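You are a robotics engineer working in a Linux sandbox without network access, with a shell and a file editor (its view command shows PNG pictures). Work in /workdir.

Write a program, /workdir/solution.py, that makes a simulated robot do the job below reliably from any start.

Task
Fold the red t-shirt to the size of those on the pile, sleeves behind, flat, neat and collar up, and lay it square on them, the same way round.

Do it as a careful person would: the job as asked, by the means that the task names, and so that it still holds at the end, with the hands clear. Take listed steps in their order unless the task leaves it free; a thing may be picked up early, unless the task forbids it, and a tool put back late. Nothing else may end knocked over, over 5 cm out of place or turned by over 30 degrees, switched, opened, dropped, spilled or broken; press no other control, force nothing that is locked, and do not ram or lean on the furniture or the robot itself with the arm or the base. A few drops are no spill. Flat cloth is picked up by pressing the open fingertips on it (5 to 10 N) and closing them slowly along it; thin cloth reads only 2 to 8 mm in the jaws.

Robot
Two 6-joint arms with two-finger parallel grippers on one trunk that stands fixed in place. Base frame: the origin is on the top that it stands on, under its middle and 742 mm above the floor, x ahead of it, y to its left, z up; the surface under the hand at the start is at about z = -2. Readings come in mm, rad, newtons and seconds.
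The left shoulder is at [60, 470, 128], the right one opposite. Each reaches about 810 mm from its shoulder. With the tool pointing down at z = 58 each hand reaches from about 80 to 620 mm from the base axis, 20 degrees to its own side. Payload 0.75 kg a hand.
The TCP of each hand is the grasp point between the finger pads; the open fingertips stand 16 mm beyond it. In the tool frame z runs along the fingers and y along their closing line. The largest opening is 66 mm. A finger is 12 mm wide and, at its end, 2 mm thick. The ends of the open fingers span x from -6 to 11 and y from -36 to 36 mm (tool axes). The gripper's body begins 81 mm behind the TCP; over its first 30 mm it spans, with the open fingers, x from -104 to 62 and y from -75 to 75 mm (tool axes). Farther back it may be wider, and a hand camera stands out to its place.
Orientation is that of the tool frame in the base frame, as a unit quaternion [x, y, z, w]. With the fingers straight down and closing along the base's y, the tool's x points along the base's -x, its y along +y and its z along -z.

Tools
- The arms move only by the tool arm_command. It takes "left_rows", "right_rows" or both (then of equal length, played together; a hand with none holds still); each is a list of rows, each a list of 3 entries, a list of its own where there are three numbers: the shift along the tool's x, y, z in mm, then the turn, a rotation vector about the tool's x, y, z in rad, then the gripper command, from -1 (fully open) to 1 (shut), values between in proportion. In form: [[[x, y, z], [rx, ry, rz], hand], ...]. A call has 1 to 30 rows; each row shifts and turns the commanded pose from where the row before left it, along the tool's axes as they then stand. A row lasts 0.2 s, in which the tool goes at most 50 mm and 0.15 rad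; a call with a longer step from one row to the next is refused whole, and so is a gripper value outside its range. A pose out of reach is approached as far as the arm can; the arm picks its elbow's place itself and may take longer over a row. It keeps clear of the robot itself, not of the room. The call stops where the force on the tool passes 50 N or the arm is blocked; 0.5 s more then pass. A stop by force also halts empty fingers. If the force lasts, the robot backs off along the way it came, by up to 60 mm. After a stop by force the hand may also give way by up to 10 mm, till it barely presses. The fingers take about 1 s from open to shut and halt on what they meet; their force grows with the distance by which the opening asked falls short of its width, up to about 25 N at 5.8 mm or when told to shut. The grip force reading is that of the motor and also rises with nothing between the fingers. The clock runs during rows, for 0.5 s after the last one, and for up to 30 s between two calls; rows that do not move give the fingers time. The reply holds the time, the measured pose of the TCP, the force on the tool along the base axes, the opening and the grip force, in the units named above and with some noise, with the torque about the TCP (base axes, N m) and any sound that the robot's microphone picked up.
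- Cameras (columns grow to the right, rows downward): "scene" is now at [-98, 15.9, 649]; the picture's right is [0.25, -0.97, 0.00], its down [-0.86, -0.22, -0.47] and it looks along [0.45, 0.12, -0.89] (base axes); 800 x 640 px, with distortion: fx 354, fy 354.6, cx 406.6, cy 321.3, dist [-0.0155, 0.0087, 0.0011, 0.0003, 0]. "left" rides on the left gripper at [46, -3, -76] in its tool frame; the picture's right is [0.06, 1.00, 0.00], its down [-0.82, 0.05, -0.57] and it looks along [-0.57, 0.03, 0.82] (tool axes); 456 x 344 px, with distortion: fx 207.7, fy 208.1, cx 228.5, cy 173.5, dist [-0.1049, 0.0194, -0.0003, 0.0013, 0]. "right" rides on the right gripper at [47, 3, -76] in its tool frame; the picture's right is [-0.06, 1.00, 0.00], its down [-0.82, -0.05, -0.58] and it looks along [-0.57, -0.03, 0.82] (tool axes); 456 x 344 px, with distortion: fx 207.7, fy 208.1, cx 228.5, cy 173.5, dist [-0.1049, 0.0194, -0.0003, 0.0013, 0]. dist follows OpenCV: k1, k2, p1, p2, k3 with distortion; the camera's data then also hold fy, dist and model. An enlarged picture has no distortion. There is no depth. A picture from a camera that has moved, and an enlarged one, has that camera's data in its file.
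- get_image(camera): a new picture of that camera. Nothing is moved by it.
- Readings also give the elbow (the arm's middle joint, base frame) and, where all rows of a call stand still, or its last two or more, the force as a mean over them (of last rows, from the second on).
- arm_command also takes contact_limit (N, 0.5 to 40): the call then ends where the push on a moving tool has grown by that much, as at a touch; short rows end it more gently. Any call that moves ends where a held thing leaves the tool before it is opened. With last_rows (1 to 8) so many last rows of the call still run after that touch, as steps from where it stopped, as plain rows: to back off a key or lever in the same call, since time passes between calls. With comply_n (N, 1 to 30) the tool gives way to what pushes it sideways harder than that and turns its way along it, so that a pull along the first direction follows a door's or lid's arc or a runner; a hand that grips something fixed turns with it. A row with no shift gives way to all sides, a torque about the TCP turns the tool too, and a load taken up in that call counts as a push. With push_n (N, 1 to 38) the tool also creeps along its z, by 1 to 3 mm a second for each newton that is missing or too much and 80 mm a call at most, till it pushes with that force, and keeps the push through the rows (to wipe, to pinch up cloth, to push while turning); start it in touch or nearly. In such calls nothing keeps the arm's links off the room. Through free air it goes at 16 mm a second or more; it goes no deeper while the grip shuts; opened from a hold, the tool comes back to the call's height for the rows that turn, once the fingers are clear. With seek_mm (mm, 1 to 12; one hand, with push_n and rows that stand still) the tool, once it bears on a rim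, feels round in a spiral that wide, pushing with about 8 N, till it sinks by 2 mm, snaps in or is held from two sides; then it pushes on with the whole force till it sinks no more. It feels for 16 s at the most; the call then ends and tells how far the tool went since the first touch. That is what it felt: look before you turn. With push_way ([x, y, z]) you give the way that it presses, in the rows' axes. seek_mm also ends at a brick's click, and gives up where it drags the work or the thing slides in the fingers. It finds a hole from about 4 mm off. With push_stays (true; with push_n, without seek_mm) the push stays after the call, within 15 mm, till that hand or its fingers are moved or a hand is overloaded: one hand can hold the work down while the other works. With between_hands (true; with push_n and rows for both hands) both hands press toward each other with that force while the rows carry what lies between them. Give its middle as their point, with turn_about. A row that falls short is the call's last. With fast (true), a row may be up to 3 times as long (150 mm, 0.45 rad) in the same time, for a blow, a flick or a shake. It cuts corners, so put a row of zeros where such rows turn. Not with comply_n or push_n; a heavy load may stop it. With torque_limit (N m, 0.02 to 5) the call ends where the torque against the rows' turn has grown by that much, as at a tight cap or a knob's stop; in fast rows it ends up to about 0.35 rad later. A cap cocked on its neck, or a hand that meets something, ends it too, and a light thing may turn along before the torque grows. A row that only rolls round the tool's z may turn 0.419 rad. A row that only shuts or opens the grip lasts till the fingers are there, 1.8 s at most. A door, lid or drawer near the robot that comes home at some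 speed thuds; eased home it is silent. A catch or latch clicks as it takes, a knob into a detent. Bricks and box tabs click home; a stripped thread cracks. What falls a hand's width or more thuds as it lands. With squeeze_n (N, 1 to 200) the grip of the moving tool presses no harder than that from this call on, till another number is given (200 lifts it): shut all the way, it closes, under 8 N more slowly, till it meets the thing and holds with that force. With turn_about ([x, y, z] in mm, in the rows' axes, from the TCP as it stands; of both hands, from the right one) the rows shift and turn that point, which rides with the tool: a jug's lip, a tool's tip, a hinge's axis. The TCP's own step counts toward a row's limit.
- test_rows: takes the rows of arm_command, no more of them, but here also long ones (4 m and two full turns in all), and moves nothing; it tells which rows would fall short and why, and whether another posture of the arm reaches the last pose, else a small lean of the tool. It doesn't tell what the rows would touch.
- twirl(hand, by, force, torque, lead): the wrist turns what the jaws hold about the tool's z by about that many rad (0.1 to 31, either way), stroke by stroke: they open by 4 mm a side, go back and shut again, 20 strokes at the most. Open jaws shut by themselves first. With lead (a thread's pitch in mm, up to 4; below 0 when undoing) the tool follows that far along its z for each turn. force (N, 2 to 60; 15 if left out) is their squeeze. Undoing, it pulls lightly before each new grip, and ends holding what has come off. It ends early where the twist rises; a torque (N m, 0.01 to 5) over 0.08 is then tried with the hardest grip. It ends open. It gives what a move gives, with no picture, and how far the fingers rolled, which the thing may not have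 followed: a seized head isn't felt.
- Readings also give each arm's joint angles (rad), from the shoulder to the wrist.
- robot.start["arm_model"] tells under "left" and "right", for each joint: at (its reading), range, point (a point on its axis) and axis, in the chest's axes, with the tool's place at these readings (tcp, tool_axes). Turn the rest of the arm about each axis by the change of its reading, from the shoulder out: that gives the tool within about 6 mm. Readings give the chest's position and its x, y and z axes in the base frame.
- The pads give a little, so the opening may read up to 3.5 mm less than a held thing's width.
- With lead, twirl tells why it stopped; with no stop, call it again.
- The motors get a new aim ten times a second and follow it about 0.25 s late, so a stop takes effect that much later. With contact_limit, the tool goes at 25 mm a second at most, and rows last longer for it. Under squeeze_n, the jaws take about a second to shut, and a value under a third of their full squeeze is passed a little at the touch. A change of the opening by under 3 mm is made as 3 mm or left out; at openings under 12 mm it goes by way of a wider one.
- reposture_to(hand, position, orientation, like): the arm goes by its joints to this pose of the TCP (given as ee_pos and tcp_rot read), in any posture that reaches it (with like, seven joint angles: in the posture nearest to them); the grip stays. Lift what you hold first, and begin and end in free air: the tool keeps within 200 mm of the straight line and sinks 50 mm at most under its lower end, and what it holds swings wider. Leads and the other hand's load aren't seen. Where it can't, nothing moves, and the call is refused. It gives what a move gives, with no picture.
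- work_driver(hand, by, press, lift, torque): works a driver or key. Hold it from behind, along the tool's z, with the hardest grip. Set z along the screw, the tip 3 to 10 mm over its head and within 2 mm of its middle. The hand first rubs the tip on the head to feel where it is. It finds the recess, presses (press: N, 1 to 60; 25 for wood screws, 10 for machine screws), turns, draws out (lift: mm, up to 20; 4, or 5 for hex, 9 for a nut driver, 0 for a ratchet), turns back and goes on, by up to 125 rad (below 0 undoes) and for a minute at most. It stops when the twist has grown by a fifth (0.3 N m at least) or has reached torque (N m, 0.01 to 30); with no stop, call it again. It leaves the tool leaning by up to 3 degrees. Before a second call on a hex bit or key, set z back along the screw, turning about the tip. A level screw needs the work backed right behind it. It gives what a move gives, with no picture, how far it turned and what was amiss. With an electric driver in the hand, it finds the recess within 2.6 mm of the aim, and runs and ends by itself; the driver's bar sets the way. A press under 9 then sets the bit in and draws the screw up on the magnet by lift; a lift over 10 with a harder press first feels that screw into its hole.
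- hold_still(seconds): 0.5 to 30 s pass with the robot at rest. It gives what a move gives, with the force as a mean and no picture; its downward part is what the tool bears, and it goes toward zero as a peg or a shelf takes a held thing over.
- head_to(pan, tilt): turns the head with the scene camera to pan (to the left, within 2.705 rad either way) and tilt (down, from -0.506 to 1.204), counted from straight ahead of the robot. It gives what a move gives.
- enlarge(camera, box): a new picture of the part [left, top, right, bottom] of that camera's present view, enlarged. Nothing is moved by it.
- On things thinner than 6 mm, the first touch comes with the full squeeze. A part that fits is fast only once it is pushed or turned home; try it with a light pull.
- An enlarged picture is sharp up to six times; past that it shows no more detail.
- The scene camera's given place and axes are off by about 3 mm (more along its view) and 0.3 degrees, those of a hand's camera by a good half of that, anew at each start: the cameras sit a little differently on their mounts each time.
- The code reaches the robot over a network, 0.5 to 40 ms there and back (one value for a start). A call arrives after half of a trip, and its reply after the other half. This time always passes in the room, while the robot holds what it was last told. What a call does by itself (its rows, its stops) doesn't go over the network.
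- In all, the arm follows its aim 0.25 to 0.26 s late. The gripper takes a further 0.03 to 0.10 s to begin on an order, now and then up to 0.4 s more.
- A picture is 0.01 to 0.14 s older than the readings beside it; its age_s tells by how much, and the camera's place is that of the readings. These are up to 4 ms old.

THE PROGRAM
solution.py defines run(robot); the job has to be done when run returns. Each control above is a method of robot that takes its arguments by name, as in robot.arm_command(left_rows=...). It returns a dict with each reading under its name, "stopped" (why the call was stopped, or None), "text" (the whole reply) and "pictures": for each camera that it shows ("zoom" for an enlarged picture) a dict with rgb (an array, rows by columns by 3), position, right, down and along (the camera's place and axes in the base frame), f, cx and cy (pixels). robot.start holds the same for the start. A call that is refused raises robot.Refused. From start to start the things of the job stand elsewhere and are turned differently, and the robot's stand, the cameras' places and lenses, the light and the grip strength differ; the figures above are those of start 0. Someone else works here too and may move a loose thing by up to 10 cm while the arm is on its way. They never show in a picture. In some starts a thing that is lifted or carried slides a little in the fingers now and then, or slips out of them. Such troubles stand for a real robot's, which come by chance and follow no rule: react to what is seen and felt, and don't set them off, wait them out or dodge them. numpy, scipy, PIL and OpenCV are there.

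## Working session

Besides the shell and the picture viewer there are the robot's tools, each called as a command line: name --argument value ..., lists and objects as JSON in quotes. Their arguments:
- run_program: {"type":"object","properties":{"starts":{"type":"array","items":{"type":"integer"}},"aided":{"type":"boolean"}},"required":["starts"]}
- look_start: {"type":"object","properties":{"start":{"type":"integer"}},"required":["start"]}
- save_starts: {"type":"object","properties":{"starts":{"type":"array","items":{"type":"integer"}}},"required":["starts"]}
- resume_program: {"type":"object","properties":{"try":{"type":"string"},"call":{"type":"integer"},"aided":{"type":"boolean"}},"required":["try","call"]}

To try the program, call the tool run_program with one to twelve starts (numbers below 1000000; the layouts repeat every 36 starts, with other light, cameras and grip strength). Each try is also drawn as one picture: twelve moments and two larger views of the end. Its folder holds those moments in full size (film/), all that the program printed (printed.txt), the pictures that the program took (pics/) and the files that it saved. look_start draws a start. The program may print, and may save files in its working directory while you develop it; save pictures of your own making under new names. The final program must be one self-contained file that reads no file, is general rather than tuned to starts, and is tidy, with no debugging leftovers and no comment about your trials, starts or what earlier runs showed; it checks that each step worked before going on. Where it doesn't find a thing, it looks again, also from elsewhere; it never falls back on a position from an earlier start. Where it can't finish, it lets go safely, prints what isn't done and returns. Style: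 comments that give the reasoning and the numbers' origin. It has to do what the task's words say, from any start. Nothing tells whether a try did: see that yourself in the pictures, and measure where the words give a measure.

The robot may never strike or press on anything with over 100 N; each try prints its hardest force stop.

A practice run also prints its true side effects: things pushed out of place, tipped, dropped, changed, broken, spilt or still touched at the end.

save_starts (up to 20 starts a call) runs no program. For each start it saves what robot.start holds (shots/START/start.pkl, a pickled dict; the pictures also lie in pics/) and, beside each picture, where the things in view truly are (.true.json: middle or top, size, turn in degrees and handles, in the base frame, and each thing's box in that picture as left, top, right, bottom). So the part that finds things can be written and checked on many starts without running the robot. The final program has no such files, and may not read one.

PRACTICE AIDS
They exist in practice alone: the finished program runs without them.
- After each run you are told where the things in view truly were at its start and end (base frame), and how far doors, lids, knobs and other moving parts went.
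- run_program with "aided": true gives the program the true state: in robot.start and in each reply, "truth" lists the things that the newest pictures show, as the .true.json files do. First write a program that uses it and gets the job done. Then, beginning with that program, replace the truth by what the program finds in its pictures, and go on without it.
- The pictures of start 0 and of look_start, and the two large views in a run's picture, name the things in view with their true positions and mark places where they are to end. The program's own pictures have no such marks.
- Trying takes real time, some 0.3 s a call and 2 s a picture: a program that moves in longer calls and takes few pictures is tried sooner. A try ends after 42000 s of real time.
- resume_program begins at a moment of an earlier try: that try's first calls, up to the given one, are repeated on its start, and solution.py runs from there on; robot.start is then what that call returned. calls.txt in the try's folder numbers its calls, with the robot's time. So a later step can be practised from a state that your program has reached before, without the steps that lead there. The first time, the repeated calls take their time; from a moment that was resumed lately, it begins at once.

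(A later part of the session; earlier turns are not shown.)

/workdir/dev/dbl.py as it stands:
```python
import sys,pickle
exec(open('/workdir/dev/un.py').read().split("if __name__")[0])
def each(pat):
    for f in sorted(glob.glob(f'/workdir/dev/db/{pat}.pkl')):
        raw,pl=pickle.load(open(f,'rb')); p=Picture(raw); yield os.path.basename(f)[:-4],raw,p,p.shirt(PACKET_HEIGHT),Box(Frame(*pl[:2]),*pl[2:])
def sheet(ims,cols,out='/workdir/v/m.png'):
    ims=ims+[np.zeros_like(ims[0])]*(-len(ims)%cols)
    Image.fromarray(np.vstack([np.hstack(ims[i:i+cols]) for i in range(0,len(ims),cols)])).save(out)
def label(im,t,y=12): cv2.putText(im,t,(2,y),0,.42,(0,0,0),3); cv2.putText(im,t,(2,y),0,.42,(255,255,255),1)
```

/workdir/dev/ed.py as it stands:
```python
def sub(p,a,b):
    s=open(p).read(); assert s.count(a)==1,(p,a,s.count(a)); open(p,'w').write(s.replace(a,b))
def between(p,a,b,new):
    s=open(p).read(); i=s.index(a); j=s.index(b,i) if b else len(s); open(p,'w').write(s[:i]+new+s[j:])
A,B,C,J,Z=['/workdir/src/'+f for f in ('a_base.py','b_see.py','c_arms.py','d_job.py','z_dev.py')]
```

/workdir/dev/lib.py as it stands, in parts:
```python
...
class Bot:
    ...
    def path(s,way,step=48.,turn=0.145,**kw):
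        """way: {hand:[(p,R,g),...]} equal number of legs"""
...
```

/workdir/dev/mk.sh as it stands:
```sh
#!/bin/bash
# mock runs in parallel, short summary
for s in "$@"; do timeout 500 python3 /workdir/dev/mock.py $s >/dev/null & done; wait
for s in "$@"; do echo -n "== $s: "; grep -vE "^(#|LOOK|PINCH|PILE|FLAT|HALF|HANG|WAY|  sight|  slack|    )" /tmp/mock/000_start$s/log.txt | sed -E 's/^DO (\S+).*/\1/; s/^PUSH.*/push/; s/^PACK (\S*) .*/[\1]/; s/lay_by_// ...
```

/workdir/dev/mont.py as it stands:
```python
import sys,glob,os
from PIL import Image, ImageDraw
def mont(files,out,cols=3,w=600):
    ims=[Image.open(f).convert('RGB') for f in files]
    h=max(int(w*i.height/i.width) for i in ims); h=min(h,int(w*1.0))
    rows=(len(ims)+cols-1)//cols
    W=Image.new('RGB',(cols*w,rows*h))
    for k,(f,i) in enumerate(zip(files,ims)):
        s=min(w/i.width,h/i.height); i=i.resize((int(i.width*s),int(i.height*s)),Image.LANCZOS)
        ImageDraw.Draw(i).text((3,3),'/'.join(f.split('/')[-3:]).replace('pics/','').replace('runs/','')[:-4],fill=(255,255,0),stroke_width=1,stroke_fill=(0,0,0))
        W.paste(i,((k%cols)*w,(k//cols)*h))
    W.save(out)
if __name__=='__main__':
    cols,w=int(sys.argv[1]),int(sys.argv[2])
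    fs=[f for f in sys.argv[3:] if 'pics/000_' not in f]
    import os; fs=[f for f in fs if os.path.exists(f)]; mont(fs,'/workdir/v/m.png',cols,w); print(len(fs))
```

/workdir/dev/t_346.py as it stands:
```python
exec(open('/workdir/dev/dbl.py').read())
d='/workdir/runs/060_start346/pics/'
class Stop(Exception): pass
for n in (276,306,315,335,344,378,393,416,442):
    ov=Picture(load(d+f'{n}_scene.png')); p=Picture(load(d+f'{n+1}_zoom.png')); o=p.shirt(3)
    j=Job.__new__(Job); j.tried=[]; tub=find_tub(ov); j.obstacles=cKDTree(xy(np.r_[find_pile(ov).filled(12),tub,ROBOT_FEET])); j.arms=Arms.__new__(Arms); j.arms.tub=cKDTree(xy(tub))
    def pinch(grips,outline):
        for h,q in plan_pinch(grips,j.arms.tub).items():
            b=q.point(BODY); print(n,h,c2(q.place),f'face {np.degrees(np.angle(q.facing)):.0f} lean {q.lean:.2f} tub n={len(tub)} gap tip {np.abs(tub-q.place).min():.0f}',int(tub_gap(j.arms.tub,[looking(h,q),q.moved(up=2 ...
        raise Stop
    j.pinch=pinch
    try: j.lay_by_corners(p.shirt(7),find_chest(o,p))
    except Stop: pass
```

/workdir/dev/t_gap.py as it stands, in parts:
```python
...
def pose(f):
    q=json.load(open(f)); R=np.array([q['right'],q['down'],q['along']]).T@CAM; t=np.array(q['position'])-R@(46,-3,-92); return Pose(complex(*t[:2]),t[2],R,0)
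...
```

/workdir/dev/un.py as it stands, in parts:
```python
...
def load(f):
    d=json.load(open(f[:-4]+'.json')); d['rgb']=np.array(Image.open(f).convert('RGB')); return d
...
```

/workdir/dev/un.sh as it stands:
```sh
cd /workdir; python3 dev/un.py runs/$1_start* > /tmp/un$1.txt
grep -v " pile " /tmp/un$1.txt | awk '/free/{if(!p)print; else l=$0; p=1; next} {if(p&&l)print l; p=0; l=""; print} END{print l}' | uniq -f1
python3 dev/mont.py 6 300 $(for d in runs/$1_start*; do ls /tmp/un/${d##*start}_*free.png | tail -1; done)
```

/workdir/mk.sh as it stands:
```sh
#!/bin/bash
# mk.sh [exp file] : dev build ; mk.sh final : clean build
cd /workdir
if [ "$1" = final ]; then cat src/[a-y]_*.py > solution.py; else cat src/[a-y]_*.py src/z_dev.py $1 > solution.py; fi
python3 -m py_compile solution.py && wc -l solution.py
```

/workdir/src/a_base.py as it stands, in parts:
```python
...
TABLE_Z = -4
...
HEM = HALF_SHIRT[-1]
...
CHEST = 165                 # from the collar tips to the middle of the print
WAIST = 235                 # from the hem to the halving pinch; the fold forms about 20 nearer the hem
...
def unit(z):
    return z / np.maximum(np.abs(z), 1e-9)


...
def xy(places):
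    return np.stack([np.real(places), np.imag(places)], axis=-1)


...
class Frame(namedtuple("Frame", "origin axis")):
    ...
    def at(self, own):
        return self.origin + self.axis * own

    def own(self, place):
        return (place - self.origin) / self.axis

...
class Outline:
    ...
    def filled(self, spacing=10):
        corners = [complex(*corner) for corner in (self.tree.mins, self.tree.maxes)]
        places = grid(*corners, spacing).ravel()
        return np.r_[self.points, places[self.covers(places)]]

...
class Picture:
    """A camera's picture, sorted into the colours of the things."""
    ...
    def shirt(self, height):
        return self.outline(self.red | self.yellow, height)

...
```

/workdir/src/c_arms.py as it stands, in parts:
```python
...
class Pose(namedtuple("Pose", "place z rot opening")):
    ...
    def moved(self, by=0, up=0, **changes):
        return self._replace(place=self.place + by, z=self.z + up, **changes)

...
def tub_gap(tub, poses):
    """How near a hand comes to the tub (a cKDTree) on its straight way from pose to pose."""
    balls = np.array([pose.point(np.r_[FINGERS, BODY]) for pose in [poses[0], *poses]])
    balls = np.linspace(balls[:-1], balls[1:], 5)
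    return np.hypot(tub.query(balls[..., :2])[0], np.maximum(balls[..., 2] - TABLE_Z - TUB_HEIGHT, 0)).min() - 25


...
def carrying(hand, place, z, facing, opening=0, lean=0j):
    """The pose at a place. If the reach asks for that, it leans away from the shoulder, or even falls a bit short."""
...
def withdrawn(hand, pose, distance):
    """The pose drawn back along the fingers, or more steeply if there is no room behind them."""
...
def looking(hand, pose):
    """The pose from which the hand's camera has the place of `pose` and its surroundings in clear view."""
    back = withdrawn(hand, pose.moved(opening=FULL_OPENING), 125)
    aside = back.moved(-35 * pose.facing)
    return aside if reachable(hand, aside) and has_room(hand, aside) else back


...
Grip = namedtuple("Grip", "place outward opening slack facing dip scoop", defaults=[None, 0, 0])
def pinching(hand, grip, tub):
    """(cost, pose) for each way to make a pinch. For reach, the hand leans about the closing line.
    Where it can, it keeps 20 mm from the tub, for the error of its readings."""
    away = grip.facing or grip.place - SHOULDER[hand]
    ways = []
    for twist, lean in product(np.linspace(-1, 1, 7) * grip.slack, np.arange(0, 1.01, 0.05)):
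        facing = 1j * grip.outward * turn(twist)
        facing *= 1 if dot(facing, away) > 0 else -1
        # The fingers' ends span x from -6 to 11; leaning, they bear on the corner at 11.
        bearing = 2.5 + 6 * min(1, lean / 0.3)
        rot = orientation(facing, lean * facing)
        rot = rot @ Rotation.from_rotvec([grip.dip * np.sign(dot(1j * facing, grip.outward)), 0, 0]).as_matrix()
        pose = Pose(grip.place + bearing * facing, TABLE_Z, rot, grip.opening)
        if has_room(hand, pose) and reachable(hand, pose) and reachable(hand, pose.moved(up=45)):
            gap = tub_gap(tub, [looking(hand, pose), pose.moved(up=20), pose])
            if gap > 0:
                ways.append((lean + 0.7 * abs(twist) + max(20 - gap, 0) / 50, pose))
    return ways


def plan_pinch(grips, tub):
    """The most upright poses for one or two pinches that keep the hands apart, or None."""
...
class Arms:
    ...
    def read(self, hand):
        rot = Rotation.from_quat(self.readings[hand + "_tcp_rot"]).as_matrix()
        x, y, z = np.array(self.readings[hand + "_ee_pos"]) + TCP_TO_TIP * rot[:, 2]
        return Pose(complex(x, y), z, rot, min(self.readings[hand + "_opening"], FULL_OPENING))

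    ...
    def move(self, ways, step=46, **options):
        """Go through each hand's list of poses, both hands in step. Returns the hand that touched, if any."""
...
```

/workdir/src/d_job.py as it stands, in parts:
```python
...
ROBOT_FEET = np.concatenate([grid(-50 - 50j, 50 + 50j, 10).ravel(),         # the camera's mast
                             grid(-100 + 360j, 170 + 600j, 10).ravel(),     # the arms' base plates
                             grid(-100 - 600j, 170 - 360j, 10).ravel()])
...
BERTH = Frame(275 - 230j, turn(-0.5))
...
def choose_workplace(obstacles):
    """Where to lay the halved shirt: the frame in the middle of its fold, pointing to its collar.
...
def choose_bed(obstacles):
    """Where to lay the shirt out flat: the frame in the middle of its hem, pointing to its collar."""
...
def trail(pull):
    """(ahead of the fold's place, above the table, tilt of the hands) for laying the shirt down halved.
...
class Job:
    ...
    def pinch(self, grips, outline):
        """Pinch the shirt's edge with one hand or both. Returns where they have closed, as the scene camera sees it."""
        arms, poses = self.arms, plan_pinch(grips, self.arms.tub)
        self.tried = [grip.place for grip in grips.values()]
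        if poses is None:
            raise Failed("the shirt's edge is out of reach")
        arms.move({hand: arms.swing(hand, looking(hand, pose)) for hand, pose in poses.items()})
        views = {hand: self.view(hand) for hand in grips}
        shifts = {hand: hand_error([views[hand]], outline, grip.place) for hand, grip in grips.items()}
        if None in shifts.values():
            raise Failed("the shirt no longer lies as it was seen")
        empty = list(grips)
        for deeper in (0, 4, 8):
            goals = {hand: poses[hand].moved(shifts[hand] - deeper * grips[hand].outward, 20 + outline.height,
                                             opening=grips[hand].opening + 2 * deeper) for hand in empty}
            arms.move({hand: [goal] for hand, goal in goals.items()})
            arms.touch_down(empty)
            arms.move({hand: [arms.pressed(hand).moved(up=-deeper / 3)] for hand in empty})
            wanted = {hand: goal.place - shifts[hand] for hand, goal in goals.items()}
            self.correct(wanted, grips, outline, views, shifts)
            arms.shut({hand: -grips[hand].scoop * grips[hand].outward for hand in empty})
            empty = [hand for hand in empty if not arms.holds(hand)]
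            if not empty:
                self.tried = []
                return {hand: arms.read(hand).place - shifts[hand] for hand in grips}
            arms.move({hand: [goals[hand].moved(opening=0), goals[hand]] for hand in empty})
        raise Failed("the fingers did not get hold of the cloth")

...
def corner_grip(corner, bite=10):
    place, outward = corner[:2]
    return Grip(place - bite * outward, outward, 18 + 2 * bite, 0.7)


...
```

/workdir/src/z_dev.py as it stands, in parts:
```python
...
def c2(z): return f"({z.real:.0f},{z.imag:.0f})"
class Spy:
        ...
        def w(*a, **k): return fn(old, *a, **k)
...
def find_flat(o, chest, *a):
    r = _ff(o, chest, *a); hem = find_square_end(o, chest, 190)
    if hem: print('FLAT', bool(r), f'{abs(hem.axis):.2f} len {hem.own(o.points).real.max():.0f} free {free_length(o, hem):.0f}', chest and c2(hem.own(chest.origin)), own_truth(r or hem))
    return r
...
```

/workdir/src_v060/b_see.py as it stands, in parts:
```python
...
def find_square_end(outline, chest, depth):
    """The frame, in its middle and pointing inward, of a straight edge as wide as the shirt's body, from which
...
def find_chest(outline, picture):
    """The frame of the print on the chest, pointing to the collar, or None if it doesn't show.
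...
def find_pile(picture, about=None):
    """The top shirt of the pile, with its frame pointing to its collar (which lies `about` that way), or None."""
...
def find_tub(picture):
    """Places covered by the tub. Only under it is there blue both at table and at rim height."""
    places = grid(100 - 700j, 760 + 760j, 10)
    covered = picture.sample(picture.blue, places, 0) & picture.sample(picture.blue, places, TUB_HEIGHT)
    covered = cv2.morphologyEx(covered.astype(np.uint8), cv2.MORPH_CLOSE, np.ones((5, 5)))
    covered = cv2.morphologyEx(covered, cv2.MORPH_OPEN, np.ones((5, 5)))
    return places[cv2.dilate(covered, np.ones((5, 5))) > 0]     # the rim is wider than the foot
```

```bash
cd /workdir && cat > /tmp/e4.py <<'EOF'
exec(open('dev/ed.py').read())
sub(C,'[looking(hand, pose), pose.moved(up=20), pose]','[looking(hand, pose), withdrawn(hand, pose, 100), pose]')
sub(J,'''            arms.move({hand: [goal] for hand, goal in goals.items()})
''','''            if not deeper:      # along the fingers, so that they cut no corner
                arms.move({hand: [withdrawn(hand, goal, 75), goal] for hand, goal in goals.items()})
            else:
                arms.move({hand: [goal] for hand, goal in goals.items()})
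''')
sub(J,'''            if not deeper:      # along the fingers, so that they cut no corner
                arms.move({hand: [withdrawn(hand, goal, 75), goal] for hand, goal in goals.items()})
            else:
                arms.move({hand: [goal] for hand, goal in goals.items()})
''','''            arms.move({hand: [goal] if deeper else [withdrawn(hand, goal, 75), goal] for hand, goal in goals.items()})
''')
EOF
python3 /tmp/e4.py; sed -i 's/q.moved(up=20),q\]/withdrawn(h,q,100),q]/' dev/t_346.py; python3 dev/t_346.py | grep left
cat > dev/t_bed.py <<'EOF'
exec(open('/workdir/dev/t_tub.py').read().split("if __name__=='__main__':\n  print")[0])
out=[]
for d in sorted(glob.glob('runs/05[3489]_start*')+glob.glob('runs/06*_start*')+glob.glob('runs/04[56]*_start*')):
    s=int(d.split('start')[-1]); fs=sorted(glob.glob(d+'/pics/*scene.png'),key=lambda f:int(f.split('/')[-1].split('_')[0]))
    p=Picture(load(fs[1])); T=find_tub(p); pile=find_pile(p)
    tub=cKDTree(xy(T)); taken=cKDTree(xy(np.r_[pile._replace(frame=BERTH).filled(12),T,ROBOT_FEET])); bed=choose_bed(taken)
    r=[]
    for g in [Grip(bed.at(WAIST+1j*(152+off)),1j*bed.ahead,30,.2,bed.ahead) for off in (0,12,24)]+[corner_grip((bed.at(157j),bed.ahead*unit(-1+1j)))]:
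        q=plan_pinch({'left':g},tub)
        if q: q=q['left']; w=[looking('left',q),withdrawn('left',q,100),q]; r.append(int(tub_gap(tub,w)))
        else: r.append(None)
    wp=choose_workplace(taken); w=[]
    for pull in (0,1,3):
        P=[carrying('left',wp.at(a+139j),TABLE_Z+z,wp.axis,0,t*wp.axis) for a,z,t in trail(pull)]; e=P[-1].moved(10j*wp.axis); w.append(int(tub_gap(tub,P+[e,withdrawn('left',e,80)])))
    out.append((min([x if x is not None else -99 for x in r]+w),s,s%36,c2(bed.origin),round(np.angle(bed.axis),1),r,c2(wp.origin),round(np.angle(wp.axis),1),w))
for o in sorted(out)[:12]: print(*o)
EOF
python3 dev/t_bed.py
```

```text
276 left (316,312) face 3 lean 0.00 tub n=797 gap tip 95 49 look (281,311) 121
306 left (569,271) face -51 lean 0.40 tub n=797 gap tip 69 0 look (516,336) 111
315 left (569,271) face -50 lean 0.40 tub n=787 gap tip 70 4 look (515,336) 111
335 left (351,213) face -104 lean 0.00 tub n=793 gap tip 125 75 look (360,246) 121
344 left (351,212) face -104 lean 0.00 tub n=840 gap tip 104 57 look (360,246) 121
378 left (362,209) face -116 lean 0.00 tub n=861 gap tip 61 21 look (378,240) 121
393 left (256,231) face -129 lean 0.00 tub n=844 gap tip 152 104 look (278,258) 121
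416 left (300,202) face -123 lean 0.00 tub n=792 gap tip 120 74 look (319,231) 121
442 left (344,328) face -114 lean 0.00 tub n=772 gap tip 61 15 look (358,360) 121
1 105 33 (150,120) -0.2 [17, 5, 1, 184] (215,190) -0.9 [41, 41, 41]
2 321 33 (150,110) -0.2 [25, 14, 2, 174] (215,190) -0.9 [31, 30, 31]
6 344 20 (150,120) -0.2 [30, 18, 6, 139] (215,180) -0.8 [7, 7, 7]
7 308 20 (150,110) -0.2 [34, 23, 12, 132] (205,180) -0.8 [7, 7, 7]
12 115 7 (140,120) -0.1 [47, 37, 25, 118] (215,190) -0.8 [12, 12, 12]
16 331 7 (140,120) -0.1 [55, 46, 35, 126] (225,200) -0.8 [16, 16, 16]
17 318 30 (140,120) -0.1 [41, 29, 17, 189] (225,200) -0.8 [21, 21, 21]
21 7 7 (140,120) -0.1 [55, 46, 35, 126] (225,190) -0.8 [21, 21, 21]
21 13 13 (140,120) -0.1 [55, 46, 35, 131] (225,200) -0.8 [21, 21, 21]
21 102 30 (140,120) -0.1 [44, 33, 21, 183] (225,200) -0.8 [21, 21, 21]
21 107 35 (140,120) -0.1 [55, 46, 35, 102] (225,200) -0.8 [21, 21, 21]
21 121 13 (140,120) -0.1 [55, 46, 35, 139] (225,200) -0.8 [21, 21, 21]
```

```bash
cd /workdir && cat > /tmp/e5.py <<'EOF'
exec(open('dev/ed.py').read())
sub(C,'[looking(hand, pose), withdrawn(hand, pose, 100), pose]','[looking(hand, pose), pose.moved(up=20), pose]')
sub(J,'''[goal] if deeper else [withdrawn(hand, goal, 75), goal] for''','''[goal] for''')
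sub(C,'''            if gap > 0:
''','''            if gap > 30 * lean:     # the more it leans, the lower its body hangs, and the more the arm sags
''')
EOF
python3 /tmp/e5.py; sed -i 's/withdrawn(h,q,100),q\]/q.moved(up=20),q]/' dev/t_346.py; python3 dev/t_346.py | head -6; cat dev/t_lem.py; cat dev/t_pile.py; cat dev/dbl.py
```

```text
276 left (316,312) face 3 lean 0.00 tub n=797 gap tip 95 49 look (281,311) 121
276 right (518,22) face 56 lean 0.45 tub n=797 gap tip 321 293 look (468,-52) 108
306 left (351,212) face -104 lean 0.00 tub n=797 gap tip 179 123 look (360,246) 121
315 left (351,212) face -104 lean 0.00 tub n=787 gap tip 181 125 look (360,246) 121
335 left (351,213) face -104 lean 0.00 tub n=793 gap tip 125 75 look (360,246) 121
344 left (351,212) face -104 lean 0.00 tub n=840 gap tip 104 57 look (360,246) 121
exec(open('/workdir/dev/dbl.py').read())
np.set_printoptions(precision=2,suppress=True,linewidth=200)
def white(raw):
    rgb=cv2.GaussianBlur(np.asarray(raw["rgb"],np.float32),(0,0),.8)+4; bottom=rgb.min(axis=2)
    pale=(bottom>0.6*np.percentile(bottom,97))&(np.abs(np.log(rgb[...,0]/rgb[...,1]))<0.25)
    return rgb,np.median(rgb[pale],axis=0),pale.mean()
rows=[];seen=set();S=[]
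for f in sorted(glob.glob('dev/db/*held.pkl')):
    s=f.split('/')[-1][4:7]
    if s not in seen: seen.add(s); S.append((s,pickle.load(open(f,'rb'))[0]))
S.append(('339',load('runs/060_start339/pics/1042_zoom.png')))
for s,raw in S:
    p=Picture(raw); rgb,w,_=white(raw); n=rgb/w
    hole=cv2.morphologyEx(p.red.astype(np.uint8),cv2.MORPH_CLOSE,np.ones((201,201)))>0
    m=cv2.erode((hole&(n[...,1]>1.3*n[...,2])&(n[...,1]>.65)&~p.red).astype(np.uint8),np.ones((9,9)))>0
    g=cv2.erode((p.green&(n[...,0]<.7)).astype(np.uint8),np.ones((5,5)))>0
    L=np.median(n[m],0); G=np.percentile(n[g],99,axis=0)
    rows.append(np.r_[int(s),w,L,L[0]/L[1],L[1]/L[2],G,np.median(rgb[m],0),np.median(rgb[p.red],0)])
R=np.array(rows); np.save('/tmp/lem.npy',R)
print('start white(3) lemon(3) r/g g/b green99(3) rawlemon rawred'); print(R.min(0)); print(np.median(R,0)); print(R.max(0))
print(R[np.argsort(R[:,7])[:4]]); print(R[np.argsort(R[:,8])[:3]]); print(R[np.argsort(R[:,4])[:3]])
W=[]
for d in sorted(glob.glob('shots/*')):
    raw=pickle.load(open(d+'/start.pkl','rb'))['pictures']['scene']; p=Picture(raw); rgb,w,_=white(raw); o=p.shirt(10)
    ring=o.points+40*o.normals; t=[np.median(p.sample(rgb[...,k],ring,0)) for k in range(3)]
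    W.append(np.r_[int(d.split('/')[-1]),w,t,np.median(rgb[p.red],0)])
W=np.array(W); np.save('/tmp/whites.npy',W); print(len(W)); print(W[np.argsort(-W[:,5])[:5]]); print(W[np.argsort(W[:,5])[:3]]); print(W[np.argsort(-W[:,4]/W[:,5])[:3]])
__name__='x'
exec(open('dev/un.py').read())
import pickle
old={}; exec(''.join(open(f).read() for f in sorted(glob.glob('/workdir/src_v054/[a-y]_*.py'))),old)
if not os.path.exists('/tmp/pilefiles.pkl'):
    FS=[]
    for d in sorted(glob.glob('runs/04[456]_*')+glob.glob('runs/05*')):
        got=[]
        for f in sorted(glob.glob(d+'/pics/0[0-3]?_zoom.png')):
            p=old['Picture'](load(f)); h,w=p.red.shape
            if p.green[h//3:2*h//3,w//3:2*w//3].mean()>.5: got.append(f)
        FS+=sorted({got[0],got[-1]}) if got else []
    pickle.dump(FS,open('/tmp/pilefiles.pkl','wb'))
FS=pickle.load(open('/tmp/pilefiles.pkl','rb')); R=[]
for f in FS:
    raw=load(f); p=Picture(raw); a=old['find_pile'](old['Picture'](raw)); b=find_pile(p)
    if b is None: print(f,'None'); continue
    o=p.outline(p.green,26); band=grid(b.length/2-75-20j,b.length/2-22+20j,2)
    con=[p.sample(p.light,b.frame.at(e*band),PILE_HEIGHT).mean(axis=1).std() for e in (1,-1)]
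    red=p.red; p.red=p.green; cl=[find_collar(p,Frame(b.frame.at(e*b.length/2),b.frame.axis*e),PILE_HEIGHT,18+12j)[1] for e in (1,-1)]
    sh=b.frame.own(a.frame.origin)
    R.append([b.length,b.width,b.length-a.length,b.width-a.width,-sh.real,-sh.imag,o.area/b.length/b.width,con[0]/con[1],*cl,b.length/b.width])
    if abs(b.length-a.length)>6 or abs(b.width-a.width)>6 or abs(np.angle(b.frame.axis))>1: print(f,np.round(R[-1],2),round(np.angle(b.frame.axis),2))
np.set_printoptions(precision=3,suppress=True,linewidth=200); print(len(R),'L W dL dW du dv fill contrast clar+ clar- ratio'); print(np.percentile(R,[0,5,50,95,100],axis=0))
import sys,pickle
exec(open('/workdir/dev/un.py').read().split("if __name__")[0])
def each(pat):
    for f in sorted(glob.glob(f'/workdir/dev/db/{pat}.pkl')):
        raw,pl=pickle.load(open(f,'rb')); p=Picture(raw); yield os.path.basename(f)[:-4],raw,p,p.shirt(PACKET_HEIGHT),Box(Frame(*pl[:2]),*pl[2:])
def sheet(ims,cols,out='/workdir/v/m.png'):
    ims=ims+[np.zeros_like(ims[0])]*(-len(ims)%cols)
    Image.fromarray(np.vstack([np.hstack(ims[i:i+cols]) for i in range(0,len(ims),cols)])).save(out)
def label(im,t,y=12): cv2.putText(im,t,(2,y),0,.42,(0,0,0),3); cv2.putText(im,t,(2,y),0,.42,(255,255,255),1)
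```

```bash
cd /workdir && cat > dev/t_339.py <<'EOF'
exec(open('/workdir/dev/dbl.py').read())
ims=[]
for n in ('058','1042','1839'):
    raw=load(f'runs/060_start339/pics/{n}_zoom.png')
    for gain in (1,1.1):
        r=dict(raw,rgb=np.clip(raw['rgb']*gain,0,255).astype(np.uint8)); p=Picture(r); o=p.shirt(3); c=find_chest(o,p); hem=find_square_end(o,c,190)
        print(n,gain,c and hem and c2(hem.own(c.origin)),c and hem and round(np.angle(c.axis/hem.axis),2),bool(find_flat(o,c,10)),p.yellow.sum(),p.green.sum())
        im=r['rgb'].copy(); im[p.yellow]=(255,0,255); im[p.green]=(0,255,0); im[p.red]=(120,0,0); ims.append(cv2.resize(im,(400,340)))
sheet(ims,3)
EOF
python3 dev/t_339.py; python3 dev/t_pile.py | tail -12
```

```text
058 1 None None False 4278 9263
058 1.1 None None False 4298 8971
1042 1 (233,11) -0.04 False 4462 18585
1042 1.1 (233,11) -0.02 False 4490 18188
1839 1 (259,18) -0.08 False 4031 12169
1839 1.1 (259,18) -0.08 False 4048 11854
runs/046_start107/pics/019_zoom.png [ 2.1668e+02  1.7399e+02  8.0200e+00  6.0200e+00  2.0500e+00 -5.6000e-01
  9.5000e-01  4.7900e+00  7.0000e-02  2.0000e-02  1.2500e+00] -0.46
runs/054_start305/pics/006_zoom.png [ 2.1725e+02  1.8123e+02  4.4600e+01  1.2770e+01  2.3480e+01 -2.3500e+00
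  9.6000e-01  5.0500e+00  7.0000e-02  2.0000e-02  1.2000e+00] -0.18
runs/054_start305/pics/025_zoom.png [ 2.1944e+02  1.7328e+02  5.6400e+00  4.1500e+00 -1.5400e+00 -1.1900e+00
  9.6000e-01  6.0000e+00  1.0000e-01  2.0000e-02  1.2700e+00] 1.0
115 L W dL dW du dv fill contrast clar+ clar- ratio
[[204.316 171.426   0.506   0.244  -1.544  -2.354   0.938   2.913   0.063   0.018   1.117]
 [208.675 173.211   0.626   0.335  -0.189  -0.251   0.948   4.115   0.065   0.02    1.139]
 [214.514 180.      1.113   0.81    0.021   0.024   0.96    5.282   0.072   0.022   1.198]
 [219.845 183.771   3.003   2.702   0.272   0.205   0.967   6.295   0.083   0.026   1.252]
 [221.473 184.689  44.604  12.768  23.48    0.478   0.969   7.283   0.103   0.03    1.286]]
```

View /workdir/v/m.png

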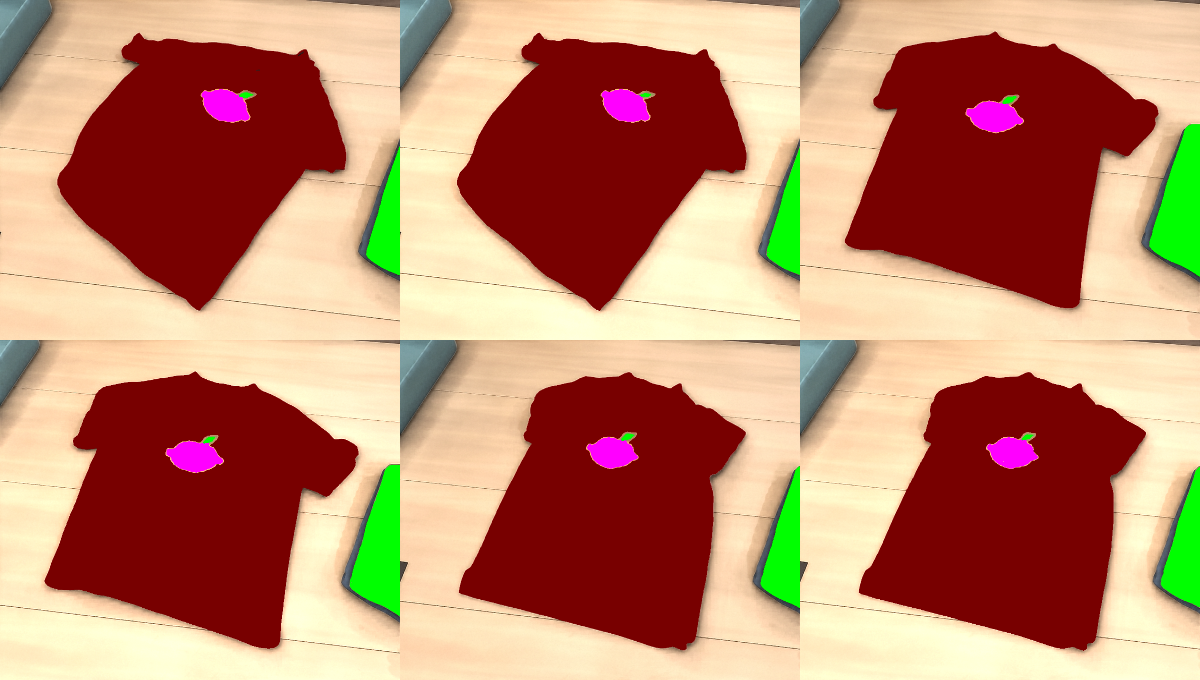

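```bash
cd /workdir && cat > dev/t_339b.py <<'EOF'
exec(open('/workdir/dev/dbl.py').read())
for f in sorted(glob.glob('runs/060_start339/pics/*_zoom.png'),key=lambda f:int(os.path.basename(f).split('_')[0]))[:60]:
    p=Picture(load(f)); o=p.shirt(3)
    if o is None or o.area<90000: continue
    c=find_chest(o,p); hem=find_square_end(o,c,190)
    print(os.path.basename(f).split('_')[0],c and hem and c2(hem.own(c.origin)-(HEM.real-CHEST)),[int(bool(find_flat(o,c,k))) for k in (11,14,19)],end=' | ')
EOF
python3 dev/t_339b.py
```

```text
058 None [0, 0, 0] | 129 None [0, 0, 0] | 153 None [0, 0, 0] | 175 None [0, 0, 0] | 194 None [0, 0, 0] | 221 None [0, 0, 0] | 242 None [0, 0, 0] | 265 (-6,19) [0, 0, 0] | 308 None [0, 0, 0] | 312 None [0, 0, 0] | 337 (0,-3) [0, 0, 0] | 359 None [0, 0, 0] | 385 None [0, 0, 0] | 410 None [0, 0, 0] | 458 None [0, 0, 0] | 480 (-4,17) [0, 0, 1] | 551 None [0, 0, 0] | 574 (0,24) [0, 0, 0] | 578 (0,24) [0, 0, 0] | 599 None [0, 0, 0] | 636 (15,30) [0, 0, 0] | 673 None [0, 0, 0] | 696 (-30,22) [0, 0, 0] | 736 (-42,18) [0, 0, 0] | 760 None [0, 0, 0] | 781 None [0, 0, 0] | 804 None [0, 0, 0] | 886 None [0, 0, 0] | 890 None [0, 0, 0] | 910 None [0, 0, 0] | 931 None [0, 0, 0] | 1002 None [0, 0, 0] | 1022 None [0, 0, 0] | 1042 (-32,11) [0, 0, 0] | 1110 (-1,-6) [0, 0, 0] | 1130 None [0, 0, 0] | 1153 None [0, 0, 0] | 
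```

```bash
cd /workdir && ./mk.sh "exp/common.py" && N=60 bash dev/mk.sh 201 203 && ./mk.sh final && awk 'length>120' solution.py | head && python3 -m pyflakes solution.py 2>/dev/null; rm -rf src_v061; cp -r src src_v061; cp solution.py sol_061.py
```

```text
1792 solution.py
== 201: push corners hem halve [] MOCK no room left [214. -97.  54.] MOCK no room left [214. -97.  77.] MOCK no room left [214. -97. 101.] pat [free] return_pile push [free] The red t-shirt lies folded on the pile. 
== 203: push corners hem halve [] MOCK no room left [ 214. -126.   54.] MOCK no room left [ 214. -126.   70.] MOCK no room left [ 214. -126.   85.] MOCK no room left [ 214. -126.  101.] pat [free] return_pile push [free] The red t-shirt lies folded on the pile. 
1626 solution.py
```

run_program --starts '[274,1056,1021,216,1029,380,357,355,354,382,352,353]'

```text
start 274: the program ran to its end; ended at 283 s after 209 calls; force stops 0; side effects: none; picture: runs/061_start274/film.png
truly, at the start (base frame, mm): red t-shirt middle [191.0, 75.0, 18.0], its own corners (two of the hem, then the upper outer ends) [[192.0, 94.0, -7.0], [146.0, 46.0, -7.0], [118.0, 15.0, -3.0], [244.0, 158.0, -7.0]], the middle of its top edge [81.0, 44.0, -7.0], 24% lying open; folded green t-shirt middle [264.0, -243.0, 22.0]; folded blue t-shirt middle [267.0, -235.0, 2.0]; blue washing tub middle [522.0, 472.0, 27.0], turned -16.0 degrees
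truly, at the end (base frame, mm): red t-shirt middle [267.0, -246.0, 41.0], its own corners (two of the hem, then the upper outer ends) [[354.0, -190.0, 35.0], [351.0, -208.0, 33.0], [247.0, -187.0, 30.0], [320.0, -239.0, 47.0]], the middle of its top edge [367.0, -216.0, 39.0], 25% lying open; blue washing tub middle [522.0, 472.0, 27.0], turned -16.0 degrees; folded green t-shirt middle [269.0, -251.0, 20.0]; folded blue t-shirt middle [271.0, -245.0, 1.0]
The red t-shirt lies folded on the pile.

start 1056: the program ran to its end; ended at 234 s after 185 calls; force stops 0; side effects: none; picture: runs/061_start1056/film.png
truly, at the start (base frame, mm): red t-shirt middle [244.0, 178.0, 20.0], its own corners (two of the hem, then the upper outer ends) [[251.0, 195.0, -4.0], [193.0, 164.0, -4.0], [156.0, 143.0, 0.0], [320.0, 241.0, -5.0]], the middle of its top edge [129.0, 182.0, -4.0], 24% lying open; folded green t-shirt middle [370.0, -252.0, 24.0]; folded blue t-shirt middle [373.0, -244.0, 4.0]; blue washing tub middle [469.0, 632.0, 30.0], turned -4.0 degrees
truly, at the end (base frame, mm): red t-shirt middle [360.0, -255.0, 45.0], its own corners (two of the hem, then the upper outer ends) [[448.0, -192.0, 36.0], [448.0, -230.0, 36.0], [351.0, -202.0, 32.0], [375.0, -231.0, 49.0]], the middle of its top edge [455.0, -230.0, 43.0], 25% lying open; blue washing tub middle [469.0, 632.0, 30.0], turned -4.0 degrees; folded green t-shirt middle [365.0, -259.0, 22.0]; folded blue t-shirt middle [368.0, -253.0, 4.0]
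The red t-shirt lies folded on the pile.

start 1021: the program ran to its end; ended at 234 s after 180 calls; force stops 0; side effects: none; picture: runs/061_start1021/film.png
truly, at the start (base frame, mm): red t-shirt middle [193.0, 46.0, 24.0], its own corners (two of the hem, then the upper outer ends) [[199.0, 64.0, 0.0], [143.0, 27.0, 0.0], [108.0, 4.0, 4.0], [264.0, 115.0, 0.0]], the middle of its top edge [79.0, 40.0, 0.0], 24% lying open; folded green t-shirt middle [345.0, -336.0, 29.0]; folded blue t-shirt middle [352.0, -332.0, 9.0]; blue washing tub middle [468.0, 481.0, 34.0], turned -6.0 degrees
truly, at the end (base frame, mm): red t-shirt middle [329.0, -326.0, 49.0], its own corners (two of the hem, then the upper outer ends) [[447.0, -309.0, 40.0], [421.0, -350.0, 41.0], [350.0, -291.0, 35.0], [375.0, -345.0, 53.0]], the middle of its top edge [421.0, -357.0, 51.0], 28% lying open; blue washing tub middle [468.0, 481.0, 34.0], turned -6.0 degrees; folded green t-shirt middle [336.0, -326.0, 26.0]; folded blue t-shirt middle [343.0, -322.0, 8.0]
The red t-shirt lies folded on the pile.

start 216: the program ran to its end; ended at 300 s after 241 calls; force stops 0; side effects: none; picture: runs/061_start216/film.png
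truly, at the start (base frame, mm): red t-shirt middle [378.0, 158.0, 24.0], its own corners (two of the hem, then the upper outer ends) [[377.0, 177.0, -1.0], [336.0, 125.0, -1.0], [310.0, 92.0, 3.0], [423.0, 246.0, -1.0]], the middle of its top edge [270.0, 118.0, -1.0], 24% lying open; folded green t-shirt middle [299.0, -169.0, 28.0]; folded blue t-shirt middle [304.0, -161.0, 8.0]
truly, at the end (base frame, mm): red t-shirt middle [300.0, -180.0, 48.0], its own corners (two of the hem, then the upper outer ends) [[402.0, -158.0, 40.0], [413.0, -216.0, 39.0], [307.0, -134.0, 36.0], [364.0, -188.0, 46.0]], the middle of its top edge [394.0, -164.0, 53.0], 26% lying open; blue washing tub middle [559.0, 587.0, 33.0], turned -7.0 degrees
The red t-shirt lies folded on the pile.

start 1029: the program ran to its end; ended at 215 s after 155 calls; force stops 0; side effects: none; picture: runs/061_start1029/film.png
truly, at the start (base frame, mm): red t-shirt middle [410.0, 114.0, 21.0], its own corners (two of the hem, then the upper outer ends) [[419.0, 130.0, -3.0], [358.0, 105.0, -3.0], [319.0, 88.0, 1.0], [493.0, 169.0, -3.0]], the middle of its top edge [297.0, 129.0, -3.0], 24% lying open; folded green t-shirt middle [252.0, -213.0, 25.0]; folded blue t-shirt middle [259.0, -209.0, 6.0]
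truly, at the end (base frame, mm): red t-shirt middle [255.0, -217.0, 44.0], its own corners (two of the hem, then the upper outer ends) [[343.0, -251.0, 36.0], [352.0, -298.0, 22.0], [266.0, -172.0, 35.0], [280.0, -249.0, 39.0]], the middle of its top edge [349.0, -245.0, 46.0], 26% lying open; blue washing tub middle [572.0, 639.0, 31.0], turned -4.0 degrees; folded green t-shirt middle [251.0, -211.0, 23.0]
The red t-shirt lies folded on the pile.

start 380: the program ran to its end; ended at 306 s after 231 calls; force stops 0; side effects: none; picture: runs/061_start380/film.png
truly, at the start (base frame, mm): red t-shirt middle [213.0, -23.0, 20.0], its own corners (two of the hem, then the upper outer ends) [[227.0, -10.0, -5.0], [160.0, -13.0, -4.0], [118.0, -16.0, 0.0], [309.0, 2.0, -5.0]], the middle of its top edge [111.0, 30.0, -4.0], 24% lying open; folded green t-shirt middle [326.0, -415.0, 24.0]; folded blue t-shirt middle [335.0, -414.0, 4.0]
truly, at the end (base frame, mm): red t-shirt middle [315.0, -393.0, 45.0], its own corners (two of the hem, then the upper outer ends) [[400.0, -448.0, 36.0], [383.0, -477.0, 40.0], [364.0, -363.0, 32.0], [341.0, -431.0, 46.0]], the middle of its top edge [396.0, -460.0, 52.0], 27% lying open; folded green t-shirt middle [320.0, -398.0, 22.0]; folded blue t-shirt middle [327.0, -396.0, 4.0]; blue washing tub middle [516.0, 401.0, 29.0], turned -14.0 degrees
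The red t-shirt lies folded on the pile.

start 357: the program ran to its end; ended at 289 s after 218 calls; force stops 0; side effects: none; picture: runs/061_start357/film.png
truly, at the start (base frame, mm): red t-shirt middle [358.0, -104.0, 25.0], its own corners (two of the hem, then the upper outer ends) [[367.0, -87.0, 0.0], [306.0, -115.0, 1.0], [268.0, -133.0, 5.0], [439.0, -46.0, 0.0]], the middle of its top edge [244.0, -92.0, 1.0], 24% lying open; folded green t-shirt middle [424.0, -422.0, 29.0]; folded blue t-shirt middle [429.0, -415.0, 9.0]
truly, at the end (base frame, mm): red t-shirt middle [429.0, -422.0, 47.0], its own corners (two of the hem, then the upper outer ends) [[520.0, -353.0, 47.0], [537.0, -417.0, 41.0], [438.0, -364.0, 34.0], [473.0, -408.0, 49.0]], the middle of its top edge [522.0, -392.0, 47.0], 25% lying open; folded green t-shirt middle [435.0, -425.0, 26.0]; folded blue t-shirt middle [439.0, -419.0, 8.0]; blue washing tub middle [558.0, 392.0, 34.0], turned -6.0 degrees
The red t-shirt lies folded on the pile.

start 355: the program ran to its end; ended at 222 s after 168 calls; force stops 0; side effects: none; picture: runs/061_start355/film.png
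truly, at the start (base frame, mm): red t-shirt middle [393.0, -136.0, 20.0], its own corners (two of the hem, then the upper outer ends) [[398.0, -118.0, -4.0], [344.0, -158.0, -4.0], [311.0, -184.0, 0.0], [459.0, -63.0, -4.0]], the middle of its top edge [279.0, -149.0, -4.0], 24% lying open; folded green t-shirt middle [344.0, -530.0, 24.0]; folded blue t-shirt middle [352.0, -527.0, 5.0]
truly, at the end (base frame, mm): red t-shirt middle [345.0, -520.0, 44.0], its own corners (two of the hem, then the upper outer ends) [[470.0, -492.0, 34.0], [437.0, -551.0, 36.0], [390.0, -473.0, 31.0], [379.0, -532.0, 49.0]], the middle of its top edge [436.0, -564.0, 48.0], 26% lying open; folded green t-shirt middle [350.0, -529.0, 22.0]; folded blue t-shirt middle [356.0, -526.0, 4.0]
The red t-shirt lies folded on the pile.

start 354: the program ran to its end; ended at 1109 s after 909 calls; force stops 0; side effects: none; picture: runs/061_start354/film.png
truly, at the start (base frame, mm): red t-shirt middle [335.0, -59.0, 19.0], its own corners (two of the hem, then the upper outer ends) [[340.0, -41.0, -6.0], [286.0, -79.0, -6.0], [252.0, -104.0, -2.0], [404.0, 12.0, -6.0]], the middle of its top edge [221.0, -68.0, -6.0], 24% lying open; folded green t-shirt middle [294.0, -336.0, 23.0]; folded blue t-shirt middle [298.0, -328.0, 3.0]
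truly, at the end (base frame, mm): red t-shirt middle [278.0, -334.0, 42.0], its own corners (two of the hem, then the upper outer ends) [[364.0, -257.0, 38.0], [370.0, -302.0, 35.0], [303.0, -255.0, 29.0], [315.0, -361.0, 41.0]], the middle of its top edge [382.0, -322.0, 44.0], 25% lying open; folded green t-shirt middle [285.0, -338.0, 20.0]; folded blue t-shirt middle [289.0, -335.0, 2.0]; blue washing tub middle [536.0, 451.0, 28.0], turned -7.0 degrees
Attempt 1 failed: the shirt would not lie neatly: its length is wrong.
Attempt 2 failed: the shirt would not lie neatly: its length is wrong.
Attempt 3 failed: the shirt would not lie neatly: something sticks out.
The red t-shirt lies folded on the pile.

start 382: the program ran to its end; ended at 291 s after 209 calls; force stops 0; side effects: none; picture: runs/061_start382/film.png
truly, at the start (base frame, mm): red t-shirt middle [191.0, 75.0, 18.0], its own corners (two of the hem, then the upper outer ends) [[192.0, 94.0, -7.0], [146.0, 46.0, -7.0], [118.0, 15.0, -3.0], [244.0, 158.0, -7.0]], the middle of its top edge [81.0, 44.0, -7.0], 24% lying open; folded green t-shirt middle [264.0, -243.0, 22.0]; folded blue t-shirt middle [267.0, -235.0, 2.0]; blue washing tub middle [522.0, 472.0, 27.0], turned -16.0 degrees
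truly, at the end (base frame, mm): red t-shirt middle [260.0, -262.0, 42.0], its own corners (two of the hem, then the upper outer ends) [[351.0, -217.0, 33.0], [351.0, -234.0, 33.0], [245.0, -212.0, 30.0], [313.0, -261.0, 39.0]], the middle of its top edge [362.0, -236.0, 41.0], 25% lying open; blue washing tub middle [522.0, 472.0, 27.0], turned -16.0 degrees; folded green t-shirt middle [257.0, -260.0, 20.0]; folded blue t-shirt middle [258.0, -254.0, 1.0]
The red t-shirt lies folded on the pile.

start 352: the program ran to its end; ended at 595 s after 436 calls; force stops 0; side effects: none; picture: runs/061_start352/film.png
truly, at the start (base frame, mm): red t-shirt middle [273.0, 72.0, 18.0], its own corners (two of the hem, then the upper outer ends) [[285.0, 87.0, -7.0], [219.0, 74.0, -6.0], [178.0, 65.0, -2.0], [365.0, 109.0, -7.0]], the middle of its top edge [165.0, 110.0, -6.0], 24% lying open; blue washing tub middle [519.0, 518.0, 27.0], turned -10.0 degrees; folded green t-shirt middle [384.0, -338.0, 22.0]; folded blue t-shirt middle [390.0, -332.0, 2.0]
truly, at the end (base frame, mm): red t-shirt middle [370.0, -330.0, 39.0], its own corners (two of the hem, then the upper outer ends) [[477.0, -275.0, 38.0], [479.0, -336.0, 31.0], [391.0, -279.0, 26.0], [426.0, -316.0, 31.0]], the middle of its top edge [458.0, -328.0, 35.0], 25% lying open; blue washing tub middle [519.0, 518.0, 27.0], turned -10.0 degrees; folded green t-shirt middle [377.0, -333.0, 18.0]; folded blue t-shirt middle [382.0, -328.0, 1.0]
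Attempt 1 failed: the shirt is on the pile, but something sticks out.
The red t-shirt lies folded on the pile.

start 353: the program ran to its end; ended at 217 s after 161 calls; force stops 0; side effects: none; picture: runs/061_start353/film.png
truly, at the start (base frame, mm): red t-shirt middle [295.0, 83.0, 20.0], its own corners (two of the hem, then the upper outer ends) [[297.0, 102.0, -4.0], [249.0, 56.0, -4.0], [218.0, 27.0, 0.0], [353.0, 163.0, -5.0]], the middle of its top edge [183.0, 58.0, -4.0], 24% lying open; blue washing tub middle [441.0, 589.0, 29.0], turned -4.0 degrees; folded green t-shirt middle [167.0, -230.0, 24.0]; folded blue t-shirt middle [170.0, -222.0, 4.0]
truly, at the end (base frame, mm): red t-shirt middle [168.0, -225.0, 43.0], its own corners (two of the hem, then the upper outer ends) [[249.0, -155.0, 37.0], [277.0, -219.0, 36.0], [173.0, -172.0, 32.0], [207.0, -221.0, 49.0]], the middle of its top edge [262.0, -195.0, 42.0], 26% lying open; blue washing tub middle [441.0, 589.0, 29.0], turned -4.0 degrees; folded green t-shirt middle [166.0, -225.0, 22.0]
The red t-shirt lies folded on the pile.
```

```bash
cd /workdir && bash dev/un.sh 061 | grep -E "==|free"
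```

```text
== 1021
181 free 210x193 col -4 [-2, 1, 10, 11, 0, -5, -3, 8] W78
204 free 210x193 col -2 [-2, 1, 11, 12, 2, -5, -5, 8] W81 K60
== 1029
162 free 210x187 col -3 [4, 13, 3, -1, -13, -12, -10, -1] 
175 free 207x187 col -3 [6, 15, 4, -2, -15, -14, -9, -1] E60
== 1056
193 free 216x178 col 2 [11, 8, -10, -6, -7, -11, 1, -3] 
206 free 212x185 col -5 [-1, 8, -2, -3, -8, -13, 5, -3] L56
== 216
252 free 213x182 col 5 [8, 1, -4, -3, -9, -6, -8, 5] 
265 free 214x181 col 12 [5, 1, -3, -4, -7, -5, -7, 4] 
== 274
209 free 218x171 col -4 [7, 9, -6, -6, -11, -10, -5, 3] 
232 free 215x177 col -7 [-2, 6, -1, -3, -11, -11, -1, 4] 
== 352
217 free 227x189 col 16 [-8, -6, -1, 2, 14, -1, -2, 4] E56 A60 J123 K75 C68
222 free 227x190 col 16 [-8, -6, -1, 2, 14, -1, -2, 4] E56 A60 J123 K75 C70
440 free 212x183 col 13 [-14, 7, -1, 0, -2, 1, -3, 0] L63 A83 C56
462 free 212x187 col 12 [-15, 5, 1, 2, -1, 3, -3, 2] L63 E60 A79
== 353
172 free 216x183 col 3 [-3, 11, 6, -2, -5, -5, -2, -1] A57
186 free 213x187 col 6 [-12, 6, 10, -2, -6, -5, 2, 0] L69 A71
== 354
912 free 215x176 col -6 [3, 15, -6, -10, 4, 3, -1, 1] L75 E59
934 free 216x183 col -5 [-12, 13, -2, -8, 5, 3, 3, 2] L71 A103 M68
== 355
168 free 212x183 col -4 [-5, 7, -1, -8, 5, -6, 8, 5] 
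191 free 220x186 col -2 [-6, 8, 1, -7, 10, -1, 12, 6] L74 A56
== 357
220 free 220x176 col 11 [18, -1, -3, -5, 1, -6, -3, -1] L79 E73 A76
242 free 216x185 col 5 [2, 5, 6, -2, -1, -11, 5, -2] J88
== 380
233 free 220x185 col -1 [13, 10, 2, 0, -5, -2, -1, 0] 
255 free 221x184 col -5 [20, 12, 1, 1, -3, -2, -2, -1] L72 E79
== 382
211 free 210x180 col -9 [10, 15, 2, 1, -15, -13, -9, 0] E60
234 free 210x185 col 1 [2, 14, 5, 3, -11, -14, -5, 1] E57
```

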